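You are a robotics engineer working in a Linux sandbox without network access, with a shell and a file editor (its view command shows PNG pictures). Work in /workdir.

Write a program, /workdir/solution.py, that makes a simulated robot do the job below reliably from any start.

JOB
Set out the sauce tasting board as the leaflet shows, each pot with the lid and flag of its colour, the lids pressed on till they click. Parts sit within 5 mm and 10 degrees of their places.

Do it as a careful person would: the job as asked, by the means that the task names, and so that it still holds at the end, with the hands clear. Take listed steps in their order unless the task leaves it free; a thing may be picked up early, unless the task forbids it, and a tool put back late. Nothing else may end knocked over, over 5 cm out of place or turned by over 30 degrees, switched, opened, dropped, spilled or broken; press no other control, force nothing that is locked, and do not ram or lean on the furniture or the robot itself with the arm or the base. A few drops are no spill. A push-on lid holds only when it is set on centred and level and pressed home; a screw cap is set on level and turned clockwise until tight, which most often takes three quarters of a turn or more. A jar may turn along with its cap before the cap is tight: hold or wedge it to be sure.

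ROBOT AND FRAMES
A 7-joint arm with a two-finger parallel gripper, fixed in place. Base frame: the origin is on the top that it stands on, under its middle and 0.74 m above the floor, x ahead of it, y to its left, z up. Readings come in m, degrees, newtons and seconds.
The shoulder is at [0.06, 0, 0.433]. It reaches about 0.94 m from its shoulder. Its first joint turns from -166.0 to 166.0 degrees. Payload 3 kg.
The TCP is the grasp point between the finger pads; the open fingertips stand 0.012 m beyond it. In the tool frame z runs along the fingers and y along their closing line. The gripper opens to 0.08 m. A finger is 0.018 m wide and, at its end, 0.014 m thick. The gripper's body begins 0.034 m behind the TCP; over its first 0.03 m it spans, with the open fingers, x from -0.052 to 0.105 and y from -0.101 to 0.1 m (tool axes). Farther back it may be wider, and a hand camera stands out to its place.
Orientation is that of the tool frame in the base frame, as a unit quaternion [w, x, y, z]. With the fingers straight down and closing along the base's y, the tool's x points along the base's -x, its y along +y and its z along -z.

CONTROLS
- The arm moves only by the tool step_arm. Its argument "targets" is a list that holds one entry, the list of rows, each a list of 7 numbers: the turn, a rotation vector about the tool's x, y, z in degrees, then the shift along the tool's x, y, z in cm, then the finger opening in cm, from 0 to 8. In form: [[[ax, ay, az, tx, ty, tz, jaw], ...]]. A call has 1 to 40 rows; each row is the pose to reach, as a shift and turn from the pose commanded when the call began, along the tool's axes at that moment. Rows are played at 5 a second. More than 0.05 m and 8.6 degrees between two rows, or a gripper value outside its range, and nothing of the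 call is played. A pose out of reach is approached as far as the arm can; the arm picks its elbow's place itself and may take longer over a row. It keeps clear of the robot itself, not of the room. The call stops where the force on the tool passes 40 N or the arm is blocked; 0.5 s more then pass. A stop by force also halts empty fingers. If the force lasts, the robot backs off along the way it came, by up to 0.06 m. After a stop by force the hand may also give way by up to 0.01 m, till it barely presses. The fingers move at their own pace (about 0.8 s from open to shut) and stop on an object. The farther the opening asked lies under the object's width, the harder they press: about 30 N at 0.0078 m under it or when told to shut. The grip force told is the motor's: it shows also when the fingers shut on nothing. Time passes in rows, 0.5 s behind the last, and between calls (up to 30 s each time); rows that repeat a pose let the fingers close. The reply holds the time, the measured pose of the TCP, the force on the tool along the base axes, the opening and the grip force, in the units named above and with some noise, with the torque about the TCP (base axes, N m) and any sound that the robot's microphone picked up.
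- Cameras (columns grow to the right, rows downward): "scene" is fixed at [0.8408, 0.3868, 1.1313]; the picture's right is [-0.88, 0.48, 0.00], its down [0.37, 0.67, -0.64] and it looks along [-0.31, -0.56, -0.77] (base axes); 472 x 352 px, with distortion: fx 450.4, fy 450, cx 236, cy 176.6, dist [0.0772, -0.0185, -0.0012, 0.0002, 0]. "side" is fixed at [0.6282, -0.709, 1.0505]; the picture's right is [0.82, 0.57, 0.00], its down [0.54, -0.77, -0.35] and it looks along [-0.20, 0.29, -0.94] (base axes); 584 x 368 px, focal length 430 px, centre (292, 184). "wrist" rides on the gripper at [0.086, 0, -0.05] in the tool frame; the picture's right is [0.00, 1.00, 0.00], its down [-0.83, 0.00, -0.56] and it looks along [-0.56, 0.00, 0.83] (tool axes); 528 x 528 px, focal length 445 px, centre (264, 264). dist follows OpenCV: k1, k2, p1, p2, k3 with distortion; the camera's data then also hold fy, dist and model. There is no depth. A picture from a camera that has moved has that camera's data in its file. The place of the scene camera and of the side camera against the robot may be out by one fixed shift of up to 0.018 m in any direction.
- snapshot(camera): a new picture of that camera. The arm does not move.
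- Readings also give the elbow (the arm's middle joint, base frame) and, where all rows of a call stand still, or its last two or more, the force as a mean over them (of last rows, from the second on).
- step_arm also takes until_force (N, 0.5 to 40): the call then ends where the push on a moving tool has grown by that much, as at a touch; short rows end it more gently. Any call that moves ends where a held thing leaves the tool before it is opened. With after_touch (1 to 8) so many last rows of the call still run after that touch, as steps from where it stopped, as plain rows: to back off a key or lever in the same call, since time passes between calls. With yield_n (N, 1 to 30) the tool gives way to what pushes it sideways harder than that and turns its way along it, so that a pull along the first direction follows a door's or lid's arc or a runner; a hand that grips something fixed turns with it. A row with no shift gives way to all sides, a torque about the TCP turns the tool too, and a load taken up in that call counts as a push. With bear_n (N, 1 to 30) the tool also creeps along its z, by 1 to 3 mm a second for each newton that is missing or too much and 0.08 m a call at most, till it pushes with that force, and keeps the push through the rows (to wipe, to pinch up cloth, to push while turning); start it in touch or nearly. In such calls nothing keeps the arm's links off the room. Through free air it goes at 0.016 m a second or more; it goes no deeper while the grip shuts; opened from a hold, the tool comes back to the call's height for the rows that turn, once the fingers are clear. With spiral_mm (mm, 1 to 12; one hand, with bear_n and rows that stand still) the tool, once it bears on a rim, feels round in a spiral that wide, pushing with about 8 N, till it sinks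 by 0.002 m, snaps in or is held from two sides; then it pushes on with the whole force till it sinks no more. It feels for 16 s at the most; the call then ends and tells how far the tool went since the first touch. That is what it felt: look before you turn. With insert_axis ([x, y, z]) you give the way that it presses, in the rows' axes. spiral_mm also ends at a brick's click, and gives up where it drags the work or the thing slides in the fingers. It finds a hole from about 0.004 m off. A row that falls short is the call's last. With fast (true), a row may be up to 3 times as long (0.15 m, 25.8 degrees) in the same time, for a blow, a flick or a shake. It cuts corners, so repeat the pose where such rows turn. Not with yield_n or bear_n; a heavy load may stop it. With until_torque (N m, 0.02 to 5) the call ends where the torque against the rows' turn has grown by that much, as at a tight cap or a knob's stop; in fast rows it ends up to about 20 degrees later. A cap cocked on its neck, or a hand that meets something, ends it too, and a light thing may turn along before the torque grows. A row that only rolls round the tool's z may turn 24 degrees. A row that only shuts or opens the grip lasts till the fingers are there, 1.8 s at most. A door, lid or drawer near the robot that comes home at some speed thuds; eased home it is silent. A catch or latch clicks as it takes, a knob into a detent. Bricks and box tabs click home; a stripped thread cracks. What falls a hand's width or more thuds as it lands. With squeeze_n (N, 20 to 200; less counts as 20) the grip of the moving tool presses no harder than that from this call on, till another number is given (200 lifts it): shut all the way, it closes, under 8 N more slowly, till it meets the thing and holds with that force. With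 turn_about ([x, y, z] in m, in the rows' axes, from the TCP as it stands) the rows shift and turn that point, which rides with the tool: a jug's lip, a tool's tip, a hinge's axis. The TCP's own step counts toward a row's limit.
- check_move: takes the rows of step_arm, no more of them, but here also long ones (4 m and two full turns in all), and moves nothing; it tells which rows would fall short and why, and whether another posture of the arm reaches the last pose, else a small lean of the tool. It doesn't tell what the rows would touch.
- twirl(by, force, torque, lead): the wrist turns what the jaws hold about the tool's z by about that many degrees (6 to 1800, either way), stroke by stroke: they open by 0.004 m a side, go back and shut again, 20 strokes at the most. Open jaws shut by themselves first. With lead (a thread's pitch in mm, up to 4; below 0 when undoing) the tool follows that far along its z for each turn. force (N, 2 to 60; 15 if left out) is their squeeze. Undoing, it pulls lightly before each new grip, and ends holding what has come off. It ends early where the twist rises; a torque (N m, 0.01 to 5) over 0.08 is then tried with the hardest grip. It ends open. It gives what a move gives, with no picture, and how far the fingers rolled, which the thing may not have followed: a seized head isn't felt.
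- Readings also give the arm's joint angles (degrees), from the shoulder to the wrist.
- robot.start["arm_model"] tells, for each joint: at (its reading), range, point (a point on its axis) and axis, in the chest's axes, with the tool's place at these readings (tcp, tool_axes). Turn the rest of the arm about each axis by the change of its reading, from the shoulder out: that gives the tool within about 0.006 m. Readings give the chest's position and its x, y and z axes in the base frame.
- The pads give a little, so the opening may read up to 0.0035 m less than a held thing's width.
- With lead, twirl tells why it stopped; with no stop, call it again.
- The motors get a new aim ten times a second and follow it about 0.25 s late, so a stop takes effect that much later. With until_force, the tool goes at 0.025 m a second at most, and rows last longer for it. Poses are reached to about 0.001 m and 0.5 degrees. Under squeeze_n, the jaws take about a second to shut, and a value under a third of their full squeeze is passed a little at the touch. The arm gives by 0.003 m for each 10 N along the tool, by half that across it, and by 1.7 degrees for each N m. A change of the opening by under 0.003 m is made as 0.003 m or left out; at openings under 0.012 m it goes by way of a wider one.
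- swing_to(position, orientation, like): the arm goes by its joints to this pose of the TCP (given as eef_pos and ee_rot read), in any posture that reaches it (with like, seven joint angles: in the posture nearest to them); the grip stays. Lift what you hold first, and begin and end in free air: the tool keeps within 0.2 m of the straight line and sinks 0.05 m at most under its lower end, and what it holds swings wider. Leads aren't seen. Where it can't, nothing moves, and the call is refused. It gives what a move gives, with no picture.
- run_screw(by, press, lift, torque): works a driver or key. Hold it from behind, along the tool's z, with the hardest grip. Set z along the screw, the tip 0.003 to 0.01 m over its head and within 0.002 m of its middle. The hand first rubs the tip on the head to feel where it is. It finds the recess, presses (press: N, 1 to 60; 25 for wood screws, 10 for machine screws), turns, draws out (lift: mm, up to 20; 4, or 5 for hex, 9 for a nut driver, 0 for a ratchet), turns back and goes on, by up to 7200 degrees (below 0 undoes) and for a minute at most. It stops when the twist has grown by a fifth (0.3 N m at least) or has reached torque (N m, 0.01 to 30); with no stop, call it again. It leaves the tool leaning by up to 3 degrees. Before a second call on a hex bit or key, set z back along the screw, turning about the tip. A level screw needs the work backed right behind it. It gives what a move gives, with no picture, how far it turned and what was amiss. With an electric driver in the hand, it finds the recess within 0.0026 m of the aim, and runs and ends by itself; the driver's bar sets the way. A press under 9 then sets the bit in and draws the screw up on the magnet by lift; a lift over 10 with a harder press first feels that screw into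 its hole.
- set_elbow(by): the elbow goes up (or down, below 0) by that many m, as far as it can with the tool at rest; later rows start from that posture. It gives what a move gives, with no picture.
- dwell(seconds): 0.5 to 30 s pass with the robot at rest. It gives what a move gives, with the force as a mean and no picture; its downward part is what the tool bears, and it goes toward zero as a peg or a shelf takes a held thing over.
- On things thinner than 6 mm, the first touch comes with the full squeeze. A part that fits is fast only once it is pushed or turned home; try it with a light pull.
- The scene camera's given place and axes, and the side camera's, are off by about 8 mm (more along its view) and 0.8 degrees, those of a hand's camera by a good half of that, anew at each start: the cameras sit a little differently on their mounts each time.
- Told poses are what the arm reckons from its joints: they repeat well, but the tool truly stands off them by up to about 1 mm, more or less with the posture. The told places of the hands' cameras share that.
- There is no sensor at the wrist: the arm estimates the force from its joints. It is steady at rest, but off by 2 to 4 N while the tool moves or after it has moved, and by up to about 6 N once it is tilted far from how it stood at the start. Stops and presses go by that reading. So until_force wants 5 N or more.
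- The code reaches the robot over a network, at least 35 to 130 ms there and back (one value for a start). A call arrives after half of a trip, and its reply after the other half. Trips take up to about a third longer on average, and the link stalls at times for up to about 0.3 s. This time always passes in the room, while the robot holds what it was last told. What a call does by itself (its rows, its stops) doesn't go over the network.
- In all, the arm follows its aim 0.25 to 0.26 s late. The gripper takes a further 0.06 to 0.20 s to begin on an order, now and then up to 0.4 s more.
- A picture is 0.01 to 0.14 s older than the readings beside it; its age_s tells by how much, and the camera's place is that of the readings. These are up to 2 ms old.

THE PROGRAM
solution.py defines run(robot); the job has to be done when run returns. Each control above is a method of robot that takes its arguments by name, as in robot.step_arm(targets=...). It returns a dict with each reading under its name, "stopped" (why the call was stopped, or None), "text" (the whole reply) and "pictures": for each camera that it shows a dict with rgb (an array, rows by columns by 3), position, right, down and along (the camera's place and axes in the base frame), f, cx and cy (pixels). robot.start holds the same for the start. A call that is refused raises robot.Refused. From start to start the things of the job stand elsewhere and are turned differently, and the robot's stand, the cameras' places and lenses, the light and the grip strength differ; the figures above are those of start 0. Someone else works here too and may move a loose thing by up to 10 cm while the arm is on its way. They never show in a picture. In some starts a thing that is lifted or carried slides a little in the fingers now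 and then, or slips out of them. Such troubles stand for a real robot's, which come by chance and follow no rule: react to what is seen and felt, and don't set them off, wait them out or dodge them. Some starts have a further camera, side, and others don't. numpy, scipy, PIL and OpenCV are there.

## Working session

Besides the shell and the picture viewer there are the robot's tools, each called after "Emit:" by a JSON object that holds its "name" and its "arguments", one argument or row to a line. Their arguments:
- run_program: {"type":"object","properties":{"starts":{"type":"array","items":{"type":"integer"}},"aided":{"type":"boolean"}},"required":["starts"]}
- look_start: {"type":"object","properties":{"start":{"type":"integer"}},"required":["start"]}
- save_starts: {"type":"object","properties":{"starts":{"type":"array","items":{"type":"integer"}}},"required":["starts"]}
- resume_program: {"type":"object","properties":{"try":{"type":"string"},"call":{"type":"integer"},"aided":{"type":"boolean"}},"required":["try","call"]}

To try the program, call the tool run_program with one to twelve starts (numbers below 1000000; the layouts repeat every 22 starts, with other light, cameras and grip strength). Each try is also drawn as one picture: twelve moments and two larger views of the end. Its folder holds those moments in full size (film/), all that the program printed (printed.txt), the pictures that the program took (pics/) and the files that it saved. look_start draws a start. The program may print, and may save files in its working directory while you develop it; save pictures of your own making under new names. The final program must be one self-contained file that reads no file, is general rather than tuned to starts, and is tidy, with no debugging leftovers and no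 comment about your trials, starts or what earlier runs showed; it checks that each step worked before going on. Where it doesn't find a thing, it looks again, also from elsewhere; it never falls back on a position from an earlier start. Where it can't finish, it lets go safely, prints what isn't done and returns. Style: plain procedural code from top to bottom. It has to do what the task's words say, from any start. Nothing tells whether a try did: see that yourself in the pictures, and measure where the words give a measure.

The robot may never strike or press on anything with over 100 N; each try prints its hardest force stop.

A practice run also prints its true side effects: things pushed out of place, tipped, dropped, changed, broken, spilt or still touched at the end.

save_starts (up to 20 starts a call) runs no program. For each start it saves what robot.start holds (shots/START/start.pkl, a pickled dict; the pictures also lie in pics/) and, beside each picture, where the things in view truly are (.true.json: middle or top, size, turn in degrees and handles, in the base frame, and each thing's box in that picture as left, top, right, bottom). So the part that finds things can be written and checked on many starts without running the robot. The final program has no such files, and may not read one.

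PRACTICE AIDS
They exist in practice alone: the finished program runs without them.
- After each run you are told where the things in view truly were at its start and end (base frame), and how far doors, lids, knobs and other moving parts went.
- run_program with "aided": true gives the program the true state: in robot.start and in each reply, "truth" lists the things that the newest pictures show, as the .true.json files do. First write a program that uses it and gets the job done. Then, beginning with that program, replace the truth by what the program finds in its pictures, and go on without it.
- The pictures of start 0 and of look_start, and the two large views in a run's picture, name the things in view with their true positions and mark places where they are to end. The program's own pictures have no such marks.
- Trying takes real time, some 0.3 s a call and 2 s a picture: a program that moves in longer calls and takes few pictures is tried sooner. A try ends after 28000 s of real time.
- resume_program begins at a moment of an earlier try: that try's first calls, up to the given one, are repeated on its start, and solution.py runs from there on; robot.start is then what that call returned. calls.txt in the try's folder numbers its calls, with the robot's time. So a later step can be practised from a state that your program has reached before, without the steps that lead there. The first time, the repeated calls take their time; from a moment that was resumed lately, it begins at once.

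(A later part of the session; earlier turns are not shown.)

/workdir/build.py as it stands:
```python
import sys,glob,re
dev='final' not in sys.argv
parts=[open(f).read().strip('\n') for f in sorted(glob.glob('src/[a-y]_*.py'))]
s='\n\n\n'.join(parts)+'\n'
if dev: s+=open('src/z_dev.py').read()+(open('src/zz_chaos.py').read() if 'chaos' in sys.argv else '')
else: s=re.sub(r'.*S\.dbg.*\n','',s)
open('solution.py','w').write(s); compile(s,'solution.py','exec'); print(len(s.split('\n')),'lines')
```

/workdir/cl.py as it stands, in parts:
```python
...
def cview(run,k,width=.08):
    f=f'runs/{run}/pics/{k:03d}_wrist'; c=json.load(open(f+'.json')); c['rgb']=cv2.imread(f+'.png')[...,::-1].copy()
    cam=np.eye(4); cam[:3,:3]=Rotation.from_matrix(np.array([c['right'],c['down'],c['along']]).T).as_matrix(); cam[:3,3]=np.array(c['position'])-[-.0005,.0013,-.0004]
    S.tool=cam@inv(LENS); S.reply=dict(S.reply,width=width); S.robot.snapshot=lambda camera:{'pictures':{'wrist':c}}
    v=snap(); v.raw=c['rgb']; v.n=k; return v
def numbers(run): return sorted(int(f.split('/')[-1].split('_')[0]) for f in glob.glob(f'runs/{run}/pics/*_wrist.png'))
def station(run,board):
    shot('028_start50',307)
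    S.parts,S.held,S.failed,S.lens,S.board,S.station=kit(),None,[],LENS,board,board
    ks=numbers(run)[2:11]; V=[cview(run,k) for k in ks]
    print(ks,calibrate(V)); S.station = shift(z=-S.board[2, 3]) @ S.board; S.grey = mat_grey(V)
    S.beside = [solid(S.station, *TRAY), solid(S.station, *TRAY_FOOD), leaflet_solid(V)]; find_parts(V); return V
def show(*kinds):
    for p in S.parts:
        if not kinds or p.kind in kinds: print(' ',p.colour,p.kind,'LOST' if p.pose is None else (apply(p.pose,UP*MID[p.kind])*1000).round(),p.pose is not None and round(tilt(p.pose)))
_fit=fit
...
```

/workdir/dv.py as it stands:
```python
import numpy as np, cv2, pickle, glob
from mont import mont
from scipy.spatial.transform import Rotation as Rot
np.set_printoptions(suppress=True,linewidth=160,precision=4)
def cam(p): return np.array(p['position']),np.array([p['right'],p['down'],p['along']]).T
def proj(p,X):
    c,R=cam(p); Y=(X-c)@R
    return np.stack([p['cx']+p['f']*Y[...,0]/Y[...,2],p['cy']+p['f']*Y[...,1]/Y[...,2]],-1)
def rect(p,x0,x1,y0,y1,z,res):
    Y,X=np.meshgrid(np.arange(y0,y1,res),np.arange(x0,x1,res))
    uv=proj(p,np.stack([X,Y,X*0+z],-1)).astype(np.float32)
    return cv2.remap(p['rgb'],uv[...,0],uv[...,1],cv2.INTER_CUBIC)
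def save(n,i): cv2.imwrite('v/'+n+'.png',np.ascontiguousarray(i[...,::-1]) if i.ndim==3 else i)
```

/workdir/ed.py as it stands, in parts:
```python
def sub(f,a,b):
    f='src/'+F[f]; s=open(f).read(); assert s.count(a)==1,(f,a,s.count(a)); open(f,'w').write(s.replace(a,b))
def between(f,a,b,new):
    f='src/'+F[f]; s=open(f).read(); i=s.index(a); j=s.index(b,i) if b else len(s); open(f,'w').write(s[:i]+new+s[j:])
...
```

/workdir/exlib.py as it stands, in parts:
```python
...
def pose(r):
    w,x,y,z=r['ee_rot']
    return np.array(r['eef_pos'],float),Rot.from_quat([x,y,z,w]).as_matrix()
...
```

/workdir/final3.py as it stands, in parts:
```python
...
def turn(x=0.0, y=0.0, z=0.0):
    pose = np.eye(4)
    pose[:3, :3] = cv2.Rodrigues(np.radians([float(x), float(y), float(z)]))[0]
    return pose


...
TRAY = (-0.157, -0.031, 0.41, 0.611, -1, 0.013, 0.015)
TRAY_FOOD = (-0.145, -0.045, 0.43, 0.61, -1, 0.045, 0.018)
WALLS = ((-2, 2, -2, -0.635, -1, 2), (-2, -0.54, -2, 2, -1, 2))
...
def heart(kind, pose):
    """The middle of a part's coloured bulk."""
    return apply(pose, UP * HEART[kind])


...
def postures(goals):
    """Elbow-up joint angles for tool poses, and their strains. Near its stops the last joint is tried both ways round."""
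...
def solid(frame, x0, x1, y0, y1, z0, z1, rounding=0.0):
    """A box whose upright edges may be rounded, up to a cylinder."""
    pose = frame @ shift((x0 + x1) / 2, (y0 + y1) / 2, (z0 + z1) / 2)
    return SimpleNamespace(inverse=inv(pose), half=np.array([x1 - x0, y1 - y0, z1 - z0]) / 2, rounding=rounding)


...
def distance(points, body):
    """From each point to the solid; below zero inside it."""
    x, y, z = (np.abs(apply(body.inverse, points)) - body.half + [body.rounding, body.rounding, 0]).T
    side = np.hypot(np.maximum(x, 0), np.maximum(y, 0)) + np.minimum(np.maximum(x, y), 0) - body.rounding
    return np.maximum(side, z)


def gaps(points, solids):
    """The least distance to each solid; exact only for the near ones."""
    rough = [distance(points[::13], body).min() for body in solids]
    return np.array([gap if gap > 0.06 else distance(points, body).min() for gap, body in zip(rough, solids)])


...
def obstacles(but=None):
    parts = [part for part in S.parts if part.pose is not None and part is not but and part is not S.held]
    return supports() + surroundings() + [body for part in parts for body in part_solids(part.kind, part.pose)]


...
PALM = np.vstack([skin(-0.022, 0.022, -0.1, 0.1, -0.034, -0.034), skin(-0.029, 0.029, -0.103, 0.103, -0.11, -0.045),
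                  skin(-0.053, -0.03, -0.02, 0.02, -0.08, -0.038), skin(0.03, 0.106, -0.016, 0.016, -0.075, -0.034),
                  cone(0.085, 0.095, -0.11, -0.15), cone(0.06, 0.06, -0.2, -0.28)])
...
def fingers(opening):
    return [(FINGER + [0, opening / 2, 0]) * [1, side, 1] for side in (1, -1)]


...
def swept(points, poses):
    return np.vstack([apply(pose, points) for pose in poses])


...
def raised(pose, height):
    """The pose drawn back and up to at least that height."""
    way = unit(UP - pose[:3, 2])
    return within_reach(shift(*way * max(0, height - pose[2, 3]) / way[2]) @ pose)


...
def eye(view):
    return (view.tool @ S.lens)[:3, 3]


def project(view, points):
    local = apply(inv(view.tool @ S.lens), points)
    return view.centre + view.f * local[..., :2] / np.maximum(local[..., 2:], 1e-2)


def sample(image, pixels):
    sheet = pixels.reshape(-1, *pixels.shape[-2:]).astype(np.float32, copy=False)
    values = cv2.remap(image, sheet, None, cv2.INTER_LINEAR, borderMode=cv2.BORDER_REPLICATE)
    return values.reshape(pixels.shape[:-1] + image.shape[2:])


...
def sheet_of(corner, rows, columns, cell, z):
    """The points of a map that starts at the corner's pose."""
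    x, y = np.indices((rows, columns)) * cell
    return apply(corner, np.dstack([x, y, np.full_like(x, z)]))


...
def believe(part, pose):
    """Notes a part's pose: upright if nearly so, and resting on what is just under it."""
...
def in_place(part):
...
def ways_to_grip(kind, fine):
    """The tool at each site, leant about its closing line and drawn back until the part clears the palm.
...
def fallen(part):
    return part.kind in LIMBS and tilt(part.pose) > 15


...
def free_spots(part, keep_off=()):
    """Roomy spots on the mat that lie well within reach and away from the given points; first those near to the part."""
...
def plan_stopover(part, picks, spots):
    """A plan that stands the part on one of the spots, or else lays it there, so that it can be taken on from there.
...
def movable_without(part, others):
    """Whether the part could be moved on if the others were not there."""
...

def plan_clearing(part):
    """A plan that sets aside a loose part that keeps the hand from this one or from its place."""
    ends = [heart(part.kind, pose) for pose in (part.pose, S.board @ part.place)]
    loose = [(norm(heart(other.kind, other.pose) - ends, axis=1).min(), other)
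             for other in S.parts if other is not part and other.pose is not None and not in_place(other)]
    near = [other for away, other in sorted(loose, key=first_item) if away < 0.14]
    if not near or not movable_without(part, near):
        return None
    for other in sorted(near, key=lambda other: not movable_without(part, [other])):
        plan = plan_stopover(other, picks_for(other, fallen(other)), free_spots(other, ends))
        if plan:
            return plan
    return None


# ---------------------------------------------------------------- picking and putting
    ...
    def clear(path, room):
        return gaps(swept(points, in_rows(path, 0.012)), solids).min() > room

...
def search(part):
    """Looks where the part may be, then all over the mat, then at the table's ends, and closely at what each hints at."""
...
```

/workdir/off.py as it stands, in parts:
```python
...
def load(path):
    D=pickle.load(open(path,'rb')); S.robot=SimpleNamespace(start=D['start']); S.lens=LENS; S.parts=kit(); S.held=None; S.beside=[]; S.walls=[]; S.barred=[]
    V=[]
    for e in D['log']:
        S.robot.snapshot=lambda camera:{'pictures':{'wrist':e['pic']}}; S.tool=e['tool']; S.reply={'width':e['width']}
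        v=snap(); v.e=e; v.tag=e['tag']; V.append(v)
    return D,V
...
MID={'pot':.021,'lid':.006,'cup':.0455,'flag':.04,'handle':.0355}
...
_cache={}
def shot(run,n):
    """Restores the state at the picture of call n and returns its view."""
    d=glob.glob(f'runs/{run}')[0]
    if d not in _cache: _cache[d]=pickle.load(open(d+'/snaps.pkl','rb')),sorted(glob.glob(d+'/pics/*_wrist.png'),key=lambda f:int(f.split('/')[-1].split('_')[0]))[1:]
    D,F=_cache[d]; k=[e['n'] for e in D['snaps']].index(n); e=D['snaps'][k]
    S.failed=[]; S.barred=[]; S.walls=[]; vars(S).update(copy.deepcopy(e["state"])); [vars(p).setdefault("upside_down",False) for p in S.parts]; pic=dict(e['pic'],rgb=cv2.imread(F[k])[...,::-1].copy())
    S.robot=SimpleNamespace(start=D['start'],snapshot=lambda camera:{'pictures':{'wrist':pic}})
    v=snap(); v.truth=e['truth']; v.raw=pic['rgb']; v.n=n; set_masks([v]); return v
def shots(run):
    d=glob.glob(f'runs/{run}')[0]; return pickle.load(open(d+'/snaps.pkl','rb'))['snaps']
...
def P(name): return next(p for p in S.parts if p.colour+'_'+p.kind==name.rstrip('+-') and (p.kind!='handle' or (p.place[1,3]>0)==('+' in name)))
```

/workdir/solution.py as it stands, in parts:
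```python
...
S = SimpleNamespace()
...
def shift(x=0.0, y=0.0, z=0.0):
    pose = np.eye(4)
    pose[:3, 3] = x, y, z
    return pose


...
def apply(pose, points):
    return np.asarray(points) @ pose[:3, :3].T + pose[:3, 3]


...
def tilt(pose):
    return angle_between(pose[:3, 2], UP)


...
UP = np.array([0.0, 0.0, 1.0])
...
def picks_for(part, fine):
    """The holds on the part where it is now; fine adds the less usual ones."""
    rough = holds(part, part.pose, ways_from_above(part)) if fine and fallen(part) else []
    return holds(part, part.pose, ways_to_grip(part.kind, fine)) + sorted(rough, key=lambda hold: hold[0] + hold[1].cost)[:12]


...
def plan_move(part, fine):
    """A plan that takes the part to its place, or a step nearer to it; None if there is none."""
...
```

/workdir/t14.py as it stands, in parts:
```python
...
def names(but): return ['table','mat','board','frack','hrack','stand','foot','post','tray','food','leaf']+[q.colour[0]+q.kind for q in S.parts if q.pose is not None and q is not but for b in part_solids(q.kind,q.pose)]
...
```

View /workdir/v/a.png

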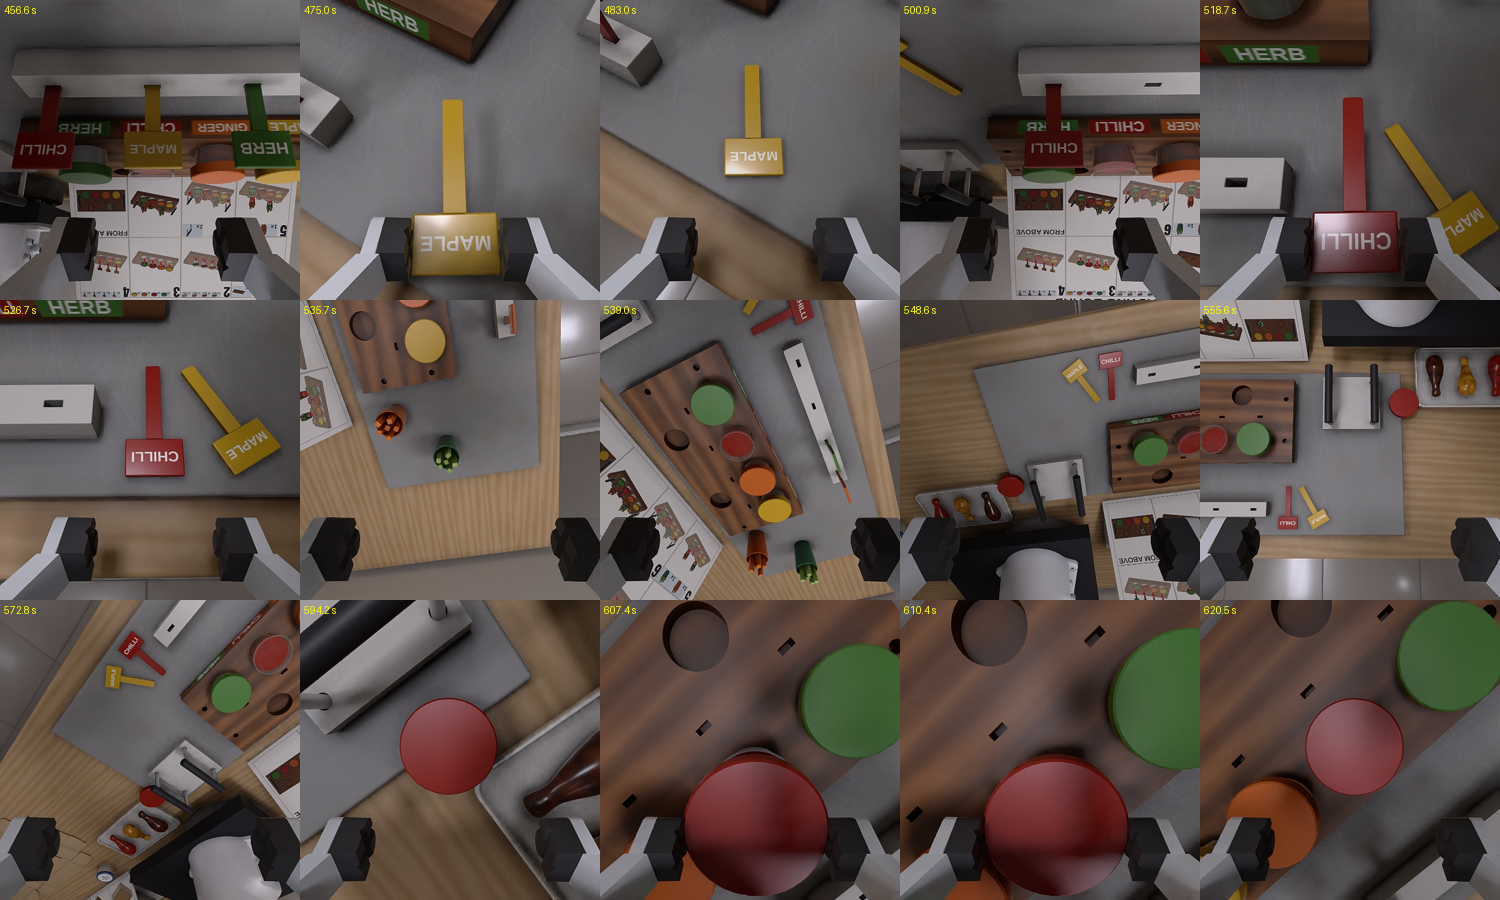

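```bash
cd /workdir && cat > t83.py <<'E'
exec(open('cl.py').read())
def fit(p,v,ps,r):
    s,q=_fit(p,v,ps,r)
    if q is not None and (p.kind=='lid' or p.colour=='red'): print('   fit',p.colour,p.kind,len(ps),round(s,2),(apply(q,UP*MID[p.kind])*1000).round(),round(tilt(q)))
    return s,q
V=station('034_start518',shift(.275,-.36)); show('lid','flag')
E
python3 t83.py; sed -n 771,773p solution.py; sed -n 838,926p solution.py; sed -n 964,984p solution.py
```

```text
[10, 13, 18, 23, 26, 30, 34, 37, 41] True
   fit yellow lid 19 0.21 [ 353. -125.   16.] 1
   fit orange lid 19 0.2 [449. -81.  16.] 1
   fit red lid 19 0.1 [234.  22.  15.] 2
   fit red lid 19 -0.19 [ 453. -564.   27.] 30
   fit red lid 19 -0.75 [ 412. -267.   81.] 12
   fit red lid 19 -0.75 [ 224. -583.   79.] 28
   fit red lid 19 -0.75 [234. 124.  85.] 9
   fit red lid 19 -0.75 [ 101. -307.   77.] 26
   fit red lid 19 -0.75 [262. -77.  74.] 14
   fit red lid 19 -0.75 [ 325. -321.   24.] 24
   fit green lid 19 0.16 [465.  20.  13.] 16
   fit red flag 1 -0.44 [ 462. -570.   48.] 2
   fit red flag 1 0.21 [ 438. -260.   50.] 0
   fit red pot 32 0.32 [ 454. -565.   31.] 4
  yellow lid [ 353. -125.   16.] 0
  orange lid [449. -81.  16.] 0
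  red lid [234.  22.  16.] 0
  green lid [465.  20.  14.] 16
  yellow flag [ 438. -328.   50.] 0
  orange flag [ 438. -464.   50.] 0
  red flag [ 438. -260.   50.] 0
  green flag [ 438. -396.   50.] 0
# The share of a part's outline that has to lie on edges for it to count as seen.
LEAST_FIT = {"pot": 0.46, "lid": 0.75, "cup": 0.54, "flag": 0.58, "handle": 0.55}


def rough_poses(part, views, poses, slides, step, count):
    """The slid poses whose outlines fit edges and colour best and that are not sunk in the table."""
    centre = heart(part.kind, poses[0])
    match = np.array([-9.0 * (apply(pose, FILLING[part.kind])[:, 2].min() + slides[:, 2] < -0.005) for pose in poses])
    for view in views:
        moves = (project(view, centre + slides) - project(view, centre)).astype(np.float32)[:, None]
        blur = max(1.0, round(0.4 * step * view.f / norm(centre - eye(view))))
        like = cv2.GaussianBlur(likeness(view, part.colour), (0, 0), 1.5 * blur)
        borders = [cv2.Sobel(like, cv2.CV_32F, *order, scale=-0.4 * blur) for order in ((1, 0), (0, 1))]
        cues = np.dstack([edge_map(view, blur), *borders]) * view.mask[..., None]
        for k, pose in enumerate(poses):
            pixels, normals = drawn(view, pose, outline(view, part.kind, pose, 0.007))
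            seen = sample(cues, pixels.astype(np.float32) + moves).reshape(len(slides), -1)
            match[k] += seen @ np.c_[doubled(normals), normals].astype(np.float32).ravel() / len(pixels)
    best = []
    while len(best) < count and match.max() > -np.inf:
        k, at = np.unravel_index(match.argmax(), match.shape)
        best.append(shift(*slides[at]) @ poses[k])
        match[k, norm(slides - slides[at], axis=1) < 0.013] = -np.inf
    return best


def fitness(part, views, pose):
    """How far the fit at this pose exceeds the least that is believed: by edges, colour and resting on something."""
    core = apply(pose, (UP * HEART[part.kind] + FILLING[part.kind][:3 * len(BODIES[part.kind][0])]) / 2)
    colour = np.mean([sample(likeness(view, part.colour), project(view, core)).mean() for view in views])
    coloured = min(1, colour / (0.55 if part.kind == "handle" else 0.12))
    points, centre, twin = apply(pose, FILLING[part.kind]), heart(part.kind, pose), partner(part, part.kind)
    table, mat, *others = gaps(points, obstacles(but=part))
    _, food, leaflet = gaps(points, S.beside)
    resting = min(table, mat, food + 0.01, leaflet + 0.008) > -0.006 and min(table, mat, *others) < 0.006
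    taken = twin and twin.pose is not None and norm(heart(twin.kind, twin.pose) - centre) < 0.012
    possible = resting and not taken and len(showing(views, centre)) > 1
    return on_edges(part_model(part.kind, pose), views, pose) * coloured * possible - LEAST_FIT[part.kind]


def rolled(pose, angles):
    """A handle's pose turned about its bar."""
    return [pose @ BAR @ turn(z=angle) @ inv(BAR) for angle in angles]


def mask_all_before(part, centre, views):
    set_masks(views, lambda view, other: other is not part and (
        other is S.held or norm(heart(other.kind, other.pose) - eye(view)) < norm(centre - eye(view))))


def fit(part, views, poses, reach):
    """The fitness of the best pose near any of the given ones, and that pose."""
    centre = heart(part.kind, poses[0])
    mask_all_before(part, centre, views)
    views, slack = showing(views, centre)[:6], [5, 5, 5, 15, 15, 0.1 if part.kind in ROUND else 15]
    if len(views) < 2:
        return -1, None

    def best_of(starts):
        settled = [settle(part_model(part.kind, pose), views, pose, pose @ shift(z=HEART[part.kind]), slack) for pose in starts]
        return max(((fitness(part, views, pose), pose) for pose in settled), key=first_item)

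    rough = rough_poses(part, views[:4], poses, ball(reach, 0.006), 0.006, 24)
    best = best_of(rough_poses(part, views, rough, ball(0.006, 0.002), 0.002, 7) + poses[:1])
    if part.kind == "handle" and best[0] > -0.15:
        others = rough_poses(part, views, rolled(best[1], range(0, 360, 4)), ball(0.002, 0.002), 0.002, 5)
        best = max(best, best_of(others), key=first_item)
    return best


def attitudes(kind, leans=range(0, 181, 18)):
    """Ways that a part may stand or lie, at most 18 degrees apart."""
    return [turn(z=heading) @ turn(y=lean) @ turn(z=roll) for lean in leans
            for heading in np.linspace(0, 360, 1 + int(20 * np.sin(np.radians(lean)) ** 0.6), endpoint=False)
            for roll in ([0] if kind in ROUND else range(0, 180, 30))]


def usual_attitudes(kind):
    """Upright, tipped by the mat's edge or on its side; flags and handles as a rack holds them."""
    leans = {"pot": (0, 20, 82), "lid": (0, 10, 20), "cup": (0, 18, 86)}
    return attitudes(kind, leans[kind]) if kind in ROUND else [stood_up(S.station)]


def colour_spots(views, colour):
    """Places beside the known parts where the pictures agree on a colour, the clearest first."""
    set_masks(views, lambda view, part: True)
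    space = np.array([sheet_of(S.station @ shift(-0.54, -0.66), 169, 277, 0.005, z) for z in np.arange(0.002, 0.11, 0.006)])
    agreed = ndimage.gaussian_filter(agreement(views, colour, space) ** 2, 1.5)
    peaks = (agreed == ndimage.maximum_filter(agreed, 7)) & (agreed > 0.01)
    return space[peaks][np.argsort(-agreed[peaks])]



def find_by_colour(part, views, spots, turns):
    """Tries the part at the spots that nothing known accounts for, in its rack and at its place.

    Near misses are kept as hints.
    """
    known, fits, twin = obstacles()[len(supports()):], [], partner(part, part.kind)
    spots, racked = ([spot for spot in some if gaps(spot[None], known).min() > 0.004]
                     for some in (spots, rack_spots(part.kind)))
    for spot in spots[:7] + racked * (len(turns) == 1) + [heart(part.kind, S.board @ part.place)]:
        fits.append(fit(part, views, [shift(*spot) @ spin @ shift(z=-HEART[part.kind]) for spin in turns], 0.036))
        if fits[-1][0] > 0.1:
            break
    fits.sort(key=first_item, reverse=True)
    part.hints = [heart(part.kind, pose) for score, pose in fits[:3] if score > -0.3]
    if fits[0][0] > 0:
        believe(part, fits[0][1])
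        if twin and apart(part.pose, S.board @ twin.place) < 0.01:
            swap_places(part)
```

```bash
cd /workdir; cat > t84.py <<'E'
exec(open('cl.py').read())
V=station('034_start518',shift(.275,-.36))
pickle.dump({a:b for a,b in vars(S).items() if a!='robot'},open('st518.pkl','wb'))
for p in S.parts:
    if p.kind=='pot' or p.kind=='lid' and p.colour!='red': p.pose=S.board@p.place; p.pressed=True
p=P('red_lid'); base=p.pose.copy(); print(inv(S.station)@base)
for d in ((0,0,0),(1,0,0),(-1,0,0),(0,1,0),(0,-1,0),(2,2,0),(-2,2,0)):
    p.pose=shift(*np.array(d)/1e3)@base; t0=time.time()
    a=picks_for(p,False); b=picks_for(p,True); pl=plan_move(p,False) or plan_move(p,True)
    print(d,len(a),len(b),pl and (round(pl.cost,1),pl.put.__name__),f'{time.time()-t0:.0f}s')
E
python3 t84.py; sed -n 1130,1156p solution.py; sed -n 1190,1250p solution.py; sed -n 1270,1302p solution.py;  sed -n 1329,1338p solution.py
```

```text
[10, 13, 18, 23, 26, 30, 34, 37, 41] True
[[ 1.   -0.   -0.   -0.04]
 [ 0.    1.   -0.    0.38]
 [ 0.    0.    1.    0.01]
 [ 0.    0.    0.    1.  ]]
(0, 0, 0) 0 0 None 3s
(1, 0, 0) 0 0 None 3s
(-1, 0, 0) 0 0 None 3s
(0, 1, 0) 0 0 None 3s
(0, -1, 0) 0 4 (np.float64(13.4), 'insert') 8s
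(2, 2, 0) 0 0 None 4s
(-2, 2, 0) 0 0 None 3s
    return usual + further if fine else usual


def ways_to_grip(kind, fine):
    """The tool at each site, leant about its closing line and drawn back until the part clears the palm.

    blind: the cost of the camera seeing the held part too nearly along its axis to line it up.
    """
    ways = []
    for site in grip_sites(kind, fine):
        for lean in range(-144, 145, 6 if fine else 12):
            if not site.leans[0] <= abs(lean) <= site.leans[1]:
                continue
            pose, back = site.pivot @ DOWN @ turn(y=lean), site.back
            if site.thin:
                axis, room = site.thin
                back = 0.012 + (0.009 * abs(pose[axis, 0]) - room) / abs(pose[axis, 2])
            needed = -0.03 - apply(inv(pose), FILLING[kind])[:, 2].min()
            pose = pose @ shift(z=-max(back, needed))
            blind = np.clip((35 if kind == "handle" else 26) - angle_between((pose @ LENS)[:3, 3], UP), 0, 10) * 0.8
            if needed < 0.0095:
                ways.append(SimpleNamespace(pose=pose, width=site.width, cost=site.cost, blind=blind, fine=fine,
                                            opening=site.width + (0.009 if fine and kind in ROUND else 0.013),
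                                            flat=bool(site.thin) and kind != "lid"))
    return ways



def holds(part, pose, ways, least_back=0.06):
    """For each way that works with the part at this pose: its cost, the way, and the best spin about the part's axis."""
    angles = bearing_of(pose[2]) + np.arange(0, 360, 6 if ways[0].fine else 15) if part.kind in ROUND else (0, 180)
    spins, solids = np.array([turn(z=angle) for angle in angles]), obstacles(but=part)
    tools = np.array([pose @ spins @ way.pose for way in ways])
    leans = np.degrees(np.arccos(np.clip(-tools[..., 2, 2], -1, 1)))
    usable = (leans < 70) & (tools[..., 2, 0] > -0.6) & (np.abs(tools[..., 2, 1]) < 0.75)
    strains, joints = np.full(leans.shape, np.inf), np.zeros(leans.shape + (7,))
    if usable.any():
        joints[usable], strains[usable] = postures(tools[usable])
    extreme = (strains < np.inf) & (np.abs(joints[..., 3] - 115) > 35)
    if extreme.any():
        near, far, lifted = (postures(poses)[1] for poses in (
            tools[extreme] @ shift(z=-least_back), tools[extreme] @ shift(z=-0.06), shift(z=0.04) @ tools[extreme]))
        strains[extreme] += (np.minimum(far, near + 4) + lifted) / 4
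    costs = 3 * strains + (leans / 40) ** 2 + (2 * tools[..., 2, 1]) ** 2 + ((joints[..., 6] + 45) / 300) ** 2
    costs += (joints[..., 3] > 150) * np.clip(1 - joints[..., 5] / 15, 0, 2)
    costs += 2.5 * sum(norm((tools - failed) * [1, 1, 1, 20], axis=(2, 3)) < 0.5 for failed in S.failed)
    found = []
    for k, way in enumerate(ways):
        best = (np.inf, way, None)
        for i in np.argsort(costs[k]):
            if costs[k, i] < best[0]:
                cost = costs[k, i] + crowding(tools[k, i], joints[k, i], way, solids)
                best = min(best, (cost, way, spins[i]), key=first_item)
        found += [best] * (best[2] is not None)
    return found


def fallen(part):
    return part.kind in LIMBS and tilt(part.pose) > 15


def picks_for(part, fine):
    """The holds on the part where it is now; fine adds the less usual ones."""
    rough = holds(part, part.pose, ways_from_above(part)) if fine and fallen(part) else []
    return holds(part, part.pose, ways_to_grip(part.kind, fine)) + sorted(rough, key=lambda hold: hold[0] + hold[1].cost)[:12]


def in_the_way(part, pose):
    """The other parts that take up the room of this one at that pose."""
    return [other for other in S.parts if other is not part and other.pose is not None and not in_place(other)
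            and gaps(apply(pose, FILLING[part.kind]), part_solids(other.kind, other.pose)).min() < 0]


def plan_transfer(part, picks, stop=None):
    """The easiest of the picks with which the part can be put at the stop, else at its place; None if there is none."""
    final = stop is None
    target = S.board @ part.place if final else stop
    puts = holds(part, target, [way for _, way, _ in picks], 0.03) if picks and not in_the_way(part, target) else []
    return cheapest(SimpleNamespace(part=part, way=way, grip=spin @ way.pose, target=target @ last_spin @ inv(spin),
                                    cost=way.cost + (way.blind if final else 4) + cost + last_cost,
                                    put=insert if final else set_down)
                    for cost, way, spin in picks for last_cost, last_way, last_spin in puts if last_way is way)


def cheapest(plans):
    return min((plan for plan in plans if plan and plan.cost < np.inf), key=lambda plan: plan.cost, default=None)



def plan_stopover(part, picks, spots):
    """A plan that stands the part on one of the spots, or else lays it there, so that it can be taken on from there.

    An upturned pot is set on its rim, tipped so far that it sinks on to its side.
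    """
    upright, ways = [np.eye(4)] * (part.kind in ROUND), ways_to_grip(part.kind, False)
    lies = part.kind == "flag" or fallen(part) or part.kind in LYING and tilt(part.pose) > 40
    lying = [turn(z=heading) @ LYING[part.kind] for heading in range(0, 360, 30) if lies]
    plans = []
    for choices in (upright, lying):
        for spot in spots:
            for attitude in choices:
                stop = carried = resting_at(spot, part.kind, attitude)
                if fallen(part):
                    heading = bearing_of(stop[:3, 2]) - bearing_of(part.pose[:3, 2])
                    carried = resting_at(spot + 0.005 * UP, part.kind, turn(z=heading) @ part.pose)
                elif choices is lying and tilt(part.pose) > 135:
                    carried = resting_at(spot, part.kind, attitude @ turn(y=20))
                clear = gaps(apply(stop, FILLING[part.kind]), obstacles(but=part)[2:]).min() > 0.004
                plan = clear and plan_transfer(part, picks, carried)
                later = holds(part, stop, ways) if plan else []
                standing = later and upright and choices is lying and plan_transfer(part, later, shift(*spot))
                onward = cheapest([plan_transfer(part, later), standing])
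                if onward:
                    plan.cost += onward.cost + 2 * apart(part.pose, stop)
                    plans.append(plan)
            if choices is lying and any(plan.cost < (20 if part.kind in LIMBS else 15) for plan in plans):
                break
        if plans:
            break
    return cheapest(plans)


def plan_move(part, fine):
    """A plan that takes the part to its place, or a step nearer to it; None if there is none."""
    picks = picks_for(part, fine)
    direct = plan_turning(part, picks) if part.upside_down else plan_transfer(part, picks)
    if direct and (direct.cost < 8 or part.upside_down) or not picks:
        return direct
    return cheapest([direct, plan_stopover(part, picks, free_spots(part))])
```

```bash
cd /workdir && cat > t85.py <<'E'
exec(open('cl.py').read())
shot('028_start50',307); vars(S).update(pickle.load(open('st518.pkl','rb')))
for p in S.parts:
    if p.kind=='pot' or p.kind=='lid' and p.colour!='red': p.pose=S.board@p.place; p.pressed=True
p=P('red_lid'); solids=obstacles(but=p); names='table mat board frack hrack stand foot post tray food leaflet wall wall'.split()+['part']*99
ways=ways_to_grip('lid',True); rows=[]
for ang in range(0,360,3):
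    tools=[p.pose@turn(z=ang)@w.pose for w in ways]; J,st=postures(tools); best=None
    for w,t,s in zip(ways,tools,st):
        if s==np.inf: continue
        lifted = shift(z=0.05) @ t
        stops = [t, t @ shift(z=-0.03), t @ shift(z=-0.06), shift(z=0.025) @ t, lifted, raised(lifted, 0.17)]
        tips=gaps(swept(np.vstack(fingers(w.opening)),stops[:2]),solids)[2:]; palm=gaps(swept(PALM,stops),solids)
        m=min(tips.min()+.0015,palm.min()-.001)
        if best is None or m>best[0]: best=(m,ang,round(180-tilt(t)),w.cost,round(tips.min()*1e3,1),names[2+tips.argmin()],round(palm.min()*1e3,1),names[palm.argmin()],round(s,1))
    if best and best[0]>-.006: print(round(best[0]*1e3,1),*best[1:])
E
python3 t85.py; grep -h "red_lid\|red lid" runs/0*_start{100,122,408,12}/log.txt 2>/dev/null | grep -i "plan" | cut -c1-200
```

```text
-5.7 0 30 0.0 -3.7 part -4.7 part 0.0
-5.2 3 42 2 -0.7 part -4.2 part 0.0
-5.2 6 42 2 1.7 hrack -4.2 part 0.0
-4.2 9 30 2 1.0 hrack -3.2 part 0.0
-3.4 12 24 2 0.8 hrack -2.4 part 0.0
-4.2 15 24 0.0 -0.2 tray -3.2 part 0.0
-4.6 18 18 0.0 -0.2 food -3.6 part 0.1
-3.0 21 42 2 2.0 tray -2.0 part 0.0
-2.6 24 36 2 0.6 food -1.6 part 0.0
-3.0 27 30 2 -0.6 food -2.0 part 0.0
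-3.0 30 24 2 -1.6 food -2.0 part 0.0
-2.5 33 24 2 -3.5 food -1.5 part 0.0
-2.3 36 36 2 -3.8 food -0.4 food 0.0
-3.5 39 30 2 -5.0 food -0.7 part 0.0
-2.3 42 18 2 -2.3 food -1.3 part 0.2
-1.8 45 18 2 -2.3 food -0.8 part 0.2
-0.8 48 18 2 -2.3 food 0.7 part 0.2
-0.9 51 18 0.0 -1.5 food 0.1 stand 0.2
-0.5 54 24 2 -2.0 food 1.3 stand 0.1
-1.0 57 30 2 -2.5 food 2.3 stand 0.0
-1.5 60 36 2 -3.0 food -0.4 food 0.0
-1.5 63 36 2 -3.0 food -0.4 food 0.0
-4.0 66 36 2 -3.0 food -3.0 stand 0.1
-5.5 69 42 2 -4.0 food -4.5 food 0.0
-5.9 126 18 0.0 -1.6 part -4.9 part 0.5
-5.4 129 12 0.0 2.5 part -4.4 part 1.3
-5.7 132 24 2 -6.2 part -4.7 part 0.1
-4.8 135 12 0.0 0.5 part -3.8 part 1.1
-5.0 138 12 0.0 -0.4 part -4.0 part 1.0
-4.6 141 12 0.0 -1.4 part -3.6 part 1.0
-4.7 144 12 0.0 -2.2 part -3.7 part 0.9
-5.3 147 18 0.0 -6.2 part -4.3 part 0.2
-6.0 150 18 2 -5.2 part -5.0 part 0.2
-5.8 153 18 0.0 -6.4 part -4.8 part 0.2
-5.4 156 18 0.0 -6.4 part -4.4 part 0.1
-5.7 159 30 2 -6.9 part -4.7 part 0.0
-5.9 165 24 0.0 -5.6 part -4.9 part 0.0
-5.3 168 30 2 -6.5 part -4.3 part 0.0
-5.5 186 30 0.0 -0.2 tray -4.5 part 0.0
-4.2 189 30 2 1.0 hrack -3.2 part 0.0
-3.4 192 24 2 0.8 hrack -2.4 part 0.0
-4.2 195 24 0.0 -0.2 tray -3.2 part 0.0
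-4.6 198 18 0.0 -0.2 food -3.6 part 0.1
-5.4 201 30 2 0.3 food -4.4 part 0.0
-4.0 204 30 2 -0.1 food -3.0 part 0.0
-3.0 207 30 2 -0.6 food -2.0 part 0.0
-3.0 210 24 2 -1.6 food -2.0 part 0.0
-2.5 213 24 2 -3.5 food -1.5 part 0.0
-2.5 216 18 2 -2.5 food -1.5 part 0.1
-3.5 219 30 2 -5.0 food -0.7 part 0.0
-2.3 222 18 2 -2.3 food -1.3 part 0.1
-1.8 225 18 2 -2.3 food -0.8 part 0.1
-0.8 228 18 2 -2.3 food 0.7 part 0.1
-0.9 231 18 0.0 -1.5 food 0.1 stand 0.1
-0.5 234 24 2 -2.0 food 1.3 stand 0.1
-1.0 237 30 2 -2.5 food 2.3 stand 0.0
-1.7 240 30 0.0 -3.1 food -0.7 stand 0.1
-4.4 243 30 0.0 -2.8 food -3.4 stand 0.1
-5.8 246 36 2 -3.0 food -4.8 table 0.0
-5.8 303 24 2 -3.5 part -4.8 part 0.2
-5.1 309 12 2 4.0 part -4.1 part 1.3
-4.4 312 12 2 2.6 part -3.4 part 1.2
-4.4 315 12 2 1.4 part -3.4 part 1.2
-4.8 318 12 0.0 -0.4 part -3.8 part 1.0
-4.6 321 12 0.0 -1.4 part -3.6 part 1.0
-4.7 324 12 0.0 -2.2 part -3.7 part 0.9
-5.3 327 18 0.0 -6.2 part -4.3 part 0.2
-5.9 330 30 0.0 -6.6 part -4.9 part 0.0
-5.2 333 30 0.0 -6.7 part -4.2 part 0.0
-5.4 336 18 0.0 -6.4 part -4.4 part 0.1
-5.7 339 30 0.0 -6.8 part -4.7 part 0.0
-5.8 342 30 0.0 -6.3 part -4.8 part 0.0
-5.9 345 30 0.0 -6.9 part -4.9 part 0.0
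-5.3 348 30 2 -6.5 part -4.3 part 0.0
-5.2 351 42 2 -6.1 part -4.2 part 0.0
-5.5 357 42 2 -4.9 part -4.5 part 0.0
 368.2 #180 == PLAN red_lid final cost 11.1 lean 24,24 FINE
 384.1 #189 == PLAN red_lid final cost 13.1 lean 24,24 FINE
 423.2 #206 == PLAN red_lid final cost 12.7 lean 24,24 FINE
 418.7 #224 == PLAN red_lid final cost 10.4 lean 18,18 FINE
 473.7 #254 == PLAN red_lid final cost 0.1 lean 11,0 
```

```bash
cd /workdir && cat > t86.py <<'E'
exec(open('cl.py').read())
shot('028_start50',307); vars(S).update(pickle.load(open('st518.pkl','rb')))
ks=numbers('034_start518'); c=apply(S.station,[-.08,.44,.02]); V=[cview('034_start518',k) for k in ks[2:11]+[k for k in ks if 225<k<290]]
V=[v for v in V if (abs(project(v,c)-264)<225).all() and apply(inv(v.tool@S.lens),c)[2]>0]
V.sort(key=lambda v:norm(eye(v)-c)); ims=[]
for v in V[:6]:
    G=sheet_of(S.station@shift(-.18,.33),450,450,.0004,.022); im=sample(v.raw,project(v,G)).copy()
    d=distance(G.reshape(-1,3),S.beside[1]).reshape(450,450); im[abs(d)<.0003]=(0,255,0)
    d=distance(G.reshape(-1,3),solid(S.station,*TRAY_FOOD[:6],.028)).reshape(450,450); im[abs(d)<.0003]=(0,255,255)
    cv2.putText(im,str(((eye(v)-c)*1e3).astype(int)),(5,20),0,.6,(255,255,0),1); ims.append(im)
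save('a',np.vstack([np.hstack(ims[:3]),np.hstack(ims[3:6])]))
E
python3 t86.py
```

```text
(no output)
```

View /workdir/v/a.png

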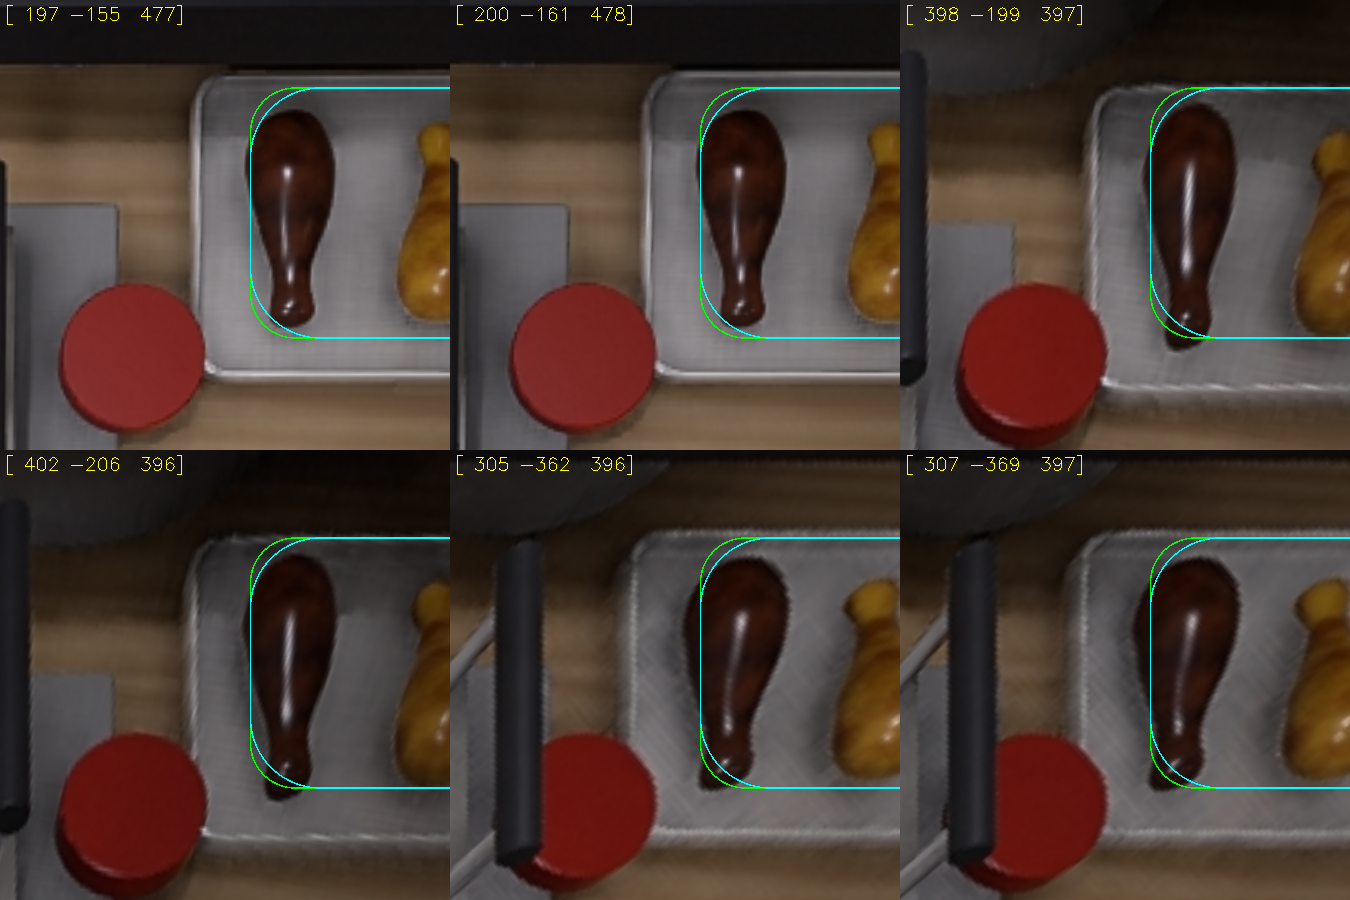

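```bash
cd /workdir && python3 - <<'E'
exec(open('ed.py').read())
sub('a','TRAY_FOOD = (-0.145, -0.045, 0.43, 0.61, -1, 0.045, 0.018)','TRAY_FOOD = (-0.14, -0.048, 0.435, 0.61, -1, 0.04, 0.018)')
between('f','def plan_clearing(part):',None,'''def plan_clearing(part):
    """A plan that sets aside a loose part that keeps the hand from this one or from its place."""
    ends = [heart(part.kind, pose) for pose in (part.pose, S.board @ part.place)]
    loose = [(norm(heart(other.kind, other.pose) - ends, axis=1).min(), other)
             for other in S.parts if other is not part and other.pose is not None and not in_place(other)]
    blocking = near = [other for away, other in sorted(loose, key=first_item) if away < 0.14]
    if not near or not movable_without(part, near):
        return None
    for spared in near[::-1]:
        rest = [other for other in blocking if other is not spared]
        if rest and movable_without(part, rest):
            blocking = rest
    plans = (plan_stopover(other, picks_for(other, fallen(other)), free_spots(other, ends)) for other in blocking)
    return next(filter(None, plans), None)
''')
E
tail -c 300 src_final3/f_plan.py; python3 build.py final; diff final3.py solution.py; cat > t87.py <<'E'
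exec(open('cl.py').read())
shot('028_start50',307); vars(S).update(pickle.load(open('st518.pkl','rb'))); S.beside[1]=solid(S.station,*TRAY_FOOD)
for p in S.parts:
    if p.kind=='pot' or p.kind=='lid' and p.colour!='red': p.pose=S.board@p.place; p.pressed=True
p=P('red_lid'); base=p.pose.copy()
for d in product((-2,0,2),(-1.5,0,1.5),(0,)):
    p.pose=shift(*np.array(d)/1e3)@base; t0=time.time()
    pl=plan_move(p,False) or plan_move(p,True)
    print(d,pl and (round(float(pl.cost),1),pl.put.__name__,pl.way.fine),f'{time.time()-t0:.0f}s')
p.pose=base; S.beside[1]=solid(S.station,-0.145, -0.045, 0.425, 0.61, -1, 0.045, 0.018); t0=time.time(); pl=plan_clearing(p); print(pl and (pl.part.colour,pl.part.kind),time.time()-t0)
E
python3 t87.py; grep -l "clear" runs/02[5-9]*/log.txt runs/03*/log.txt | head; grep "PLAN" runs/025_start118/log.txt | head -12 | cut -c1-100
```

```text
ot near or not movable_without(part, near):
        return None
    for other in sorted(near, key=lambda other: not movable_without(part, [other])):
        plan = plan_stopover(other, picks_for(other, fallen(other)), free_spots(other, ends))
        if plan:
            return plan
    return None
1685 lines
123c123
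< TRAY_FOOD = (-0.145, -0.045, 0.43, 0.61, -1, 0.045, 0.018)
---
> TRAY_FOOD = (-0.14, -0.048, 0.435, 0.61, -1, 0.04, 0.018)
1369c1369
<     near = [other for away, other in sorted(loose, key=first_item) if away < 0.14]
---
>     blocking = near = [other for away, other in sorted(loose, key=first_item) if away < 0.14]
1372,1376c1372,1377
<     for other in sorted(near, key=lambda other: not movable_without(part, [other])):
<         plan = plan_stopover(other, picks_for(other, fallen(other)), free_spots(other, ends))
<         if plan:
<             return plan
<     return None
---
>     for spared in near[::-1]:
>         rest = [other for other in blocking if other is not spared]
>         if rest and movable_without(part, rest):
>             blocking = rest
>     plans = (plan_stopover(other, picks_for(other, fallen(other)), free_spots(other, ends)) for other in blocking)
>     return next(filter(None, plans), None)
(-2, -1.5, 0) (8.8, 'insert', True) 10s
(-2, 0, 0) (9.8, 'insert', True) 10s
(-2, 1.5, 0) (9.5, 'insert', True) 10s
(0, -1.5, 0) (7.9, 'insert', True) 3s
(0, 0, 0) (9.4, 'insert', True) 9s
(0, 1.5, 0) (9.2, 'insert', True) 9s
(2, -1.5, 0) (7.6, 'insert', True) 3s
(2, 0, 0) (8.5, 'insert', True) 11s
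(2, 1.5, 0) (8.5, 'insert', True) 11s
None 1.2949488162994385
  33.3 #31 == PLAN orange_pot final cost 0.0 lean 0,0 
  89.2 #47 == PLAN red_pot final cost 0.1 lean 5,0 
 119.0 #63 == PLAN green_pot final cost 0.1 lean 0,0 
 147.4 #79 == PLAN yellow_pot PARK cost 14.3 lean 48,48 FINE
 183.6 #93 == PLAN yellow_pot final cost 0.0 lean 0,0 
 212.4 #109 == PLAN green_lid final cost 0.0 lean 0,0 
 254.7 #133 == PLAN orange_lid final cost 0.2 lean 10,12 
 292.9 #151 == PLAN yellow_lid final cost 0.4 lean 12,12 
 327.9 #170 == PLAN red_lid final cost 0.4 lean 12,12 
 369.7 #192 == PLAN green_flag PARK cost 26.2 lean 36,54 
 409.6 #208 == PLAN red_flag PARK cost 21.9 lean 36,54 
```

```bash
cd /workdir && grep -H "flag PARK" runs/025_*/log.txt | cut -c1-110 | head -12; cat > t88.py <<'E'
exec(open('off.py').read())
import re as R
for d in sorted(glob.glob('runs/025_*')):
    m=R.search(r'#(\d+) == PLAN \w+_flag PARK',open(d+'/log.txt').read())
    if not m: continue
    run=d[5:]; n=min(e['n'] for e in shots(run) if e['n']>=int(m[1])); shot(run,n); _cache.clear()
    for p in S.parts:
        if p.kind=='lid' and p.pose is not None and not in_place(p):
            o=[]; t0=time.time()
            for k in range(5):
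                pl=plan_move(p,False) or plan_move(p,True) or plan_clearing(p)
                o.append(pl and f'{pl.part.colour} {pl.part.kind} {pl.put.__name__}')
                if not pl or pl.part is p: break
                believe(pl.part,pl.target)
            print(run,p.colour,(p.pose[:3,3]*1e3).round(),o,f'{time.time()-t0:.0f}s',flush=True)
E
timeout 550 python3 t88.py
```

```text
runs/025_start112/log.txt: 356.5 #184 == PLAN green_flag PARK cost 22.4 lean 60,30 
runs/025_start113/log.txt: 352.6 #185 == PLAN orange_flag PARK cost 25.5 lean 36,54 
runs/025_start115/log.txt: 361.3 #178 == PLAN red_flag PARK cost 22.0 lean 36,54 
runs/025_start116/log.txt: 348.2 #182 == PLAN yellow_flag PARK cost 21.9 lean 36,54 
runs/025_start117/log.txt: 368.2 #181 == PLAN green_flag PARK cost 22.4 lean 60,30 
runs/025_start118/log.txt: 369.7 #192 == PLAN green_flag PARK cost 26.2 lean 36,54 
runs/025_start118/log.txt: 409.6 #208 == PLAN red_flag PARK cost 21.9 lean 36,54 
runs/025_start119/log.txt: 349.6 #179 == PLAN green_flag PARK cost 22.4 lean 60,30 
runs/025_start120/log.txt: 422.7 #197 == PLAN green_flag PARK cost 22.4 lean 60,30 
runs/025_start121/log.txt: 428.3 #207 == PLAN yellow_flag PARK cost 21.7 lean 36,54 
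runs/025_start122/log.txt: 429.9 #207 == PLAN red_flag PARK cost 21.9 lean 36,54 
runs/025_start123/log.txt: 511.9 #236 == PLAN green_flag PARK cost 22.4 lean 60,30 
025_start112 orange [ 392. -367.   10.] ['green flag set_down', 'orange lid insert'] 26s
025_start113 orange [ 392. -435.   10.] ['orange flag set_down', 'orange lid insert'] 20s
025_start115 orange [ 397. -262.   10.] ['red flag set_down', 'orange lid insert'] 10s
025_start116 green [ 392. -325.   10.] ['yellow flag set_down', 'green lid insert'] 11s
025_start117 orange [ 392. -389.   10.] ['green flag set_down', 'orange lid insert'] 23s
025_start118 green [501. 440.  10.] [None] 7s
025_start119 orange [ 391. -375.   10.] ['green flag set_down', 'orange lid insert'] 22s
025_start120 yellow [ 391. -361.   10.] ['green flag set_down', 'yellow lid insert'] 26s
025_start121 orange [520.  32.  10.] ['yellow flag set_down', 'orange lid insert'] 20s
025_start122 orange [ 391. -287.   10.] ['red flag set_down', 'orange lid insert'] 19s
025_start123 green [ 391. -391.   10.] ['green flag set_down', 'green lid insert'] 26s
```

```bash
cd /workdir && cat > t89.py <<'E'
exec(open('off.py').read())
s=open('src_final3/f_plan.py').read(); exec(s[s.index('def plan_clearing'):])
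run='025_start118'; n=min(e['n'] for e in shots(run) if e['n']>=192); shot(run,n); p=P('green_lid'); o=[]
near=[q for q in S.parts if q is not p and not in_place(q) and norm(heart(q.kind,q.pose)-heart('lid',p.pose))<.14]
print([(q.colour,q.kind,movable_without(p,[q])) for q in near], movable_without(p,near))
for k in range(5):
    pl=plan_move(p,False) or plan_move(p,True) or plan_clearing(p)
    o.append(pl and f'{pl.part.colour} {pl.part.kind} {pl.put.__name__}')
    if not pl or pl.part is p: break
    believe(pl.part,pl.target)
print(o)
E
timeout 550 python3 t89.py; grep -nE "_log|dbg|chaos|open\(|truth" solution.py; awk 'length>130' solution.py | wc -l
```

```text
[('orange', 'flag', True), ('green', 'flag', False)] True
['green flag set_down', 'red flag set_down', None]
0
```

```bash
cd /workdir && python3 build.py final && cp solution.py final4.py && cp -r src src_final4
```

```text
1685 lines
```

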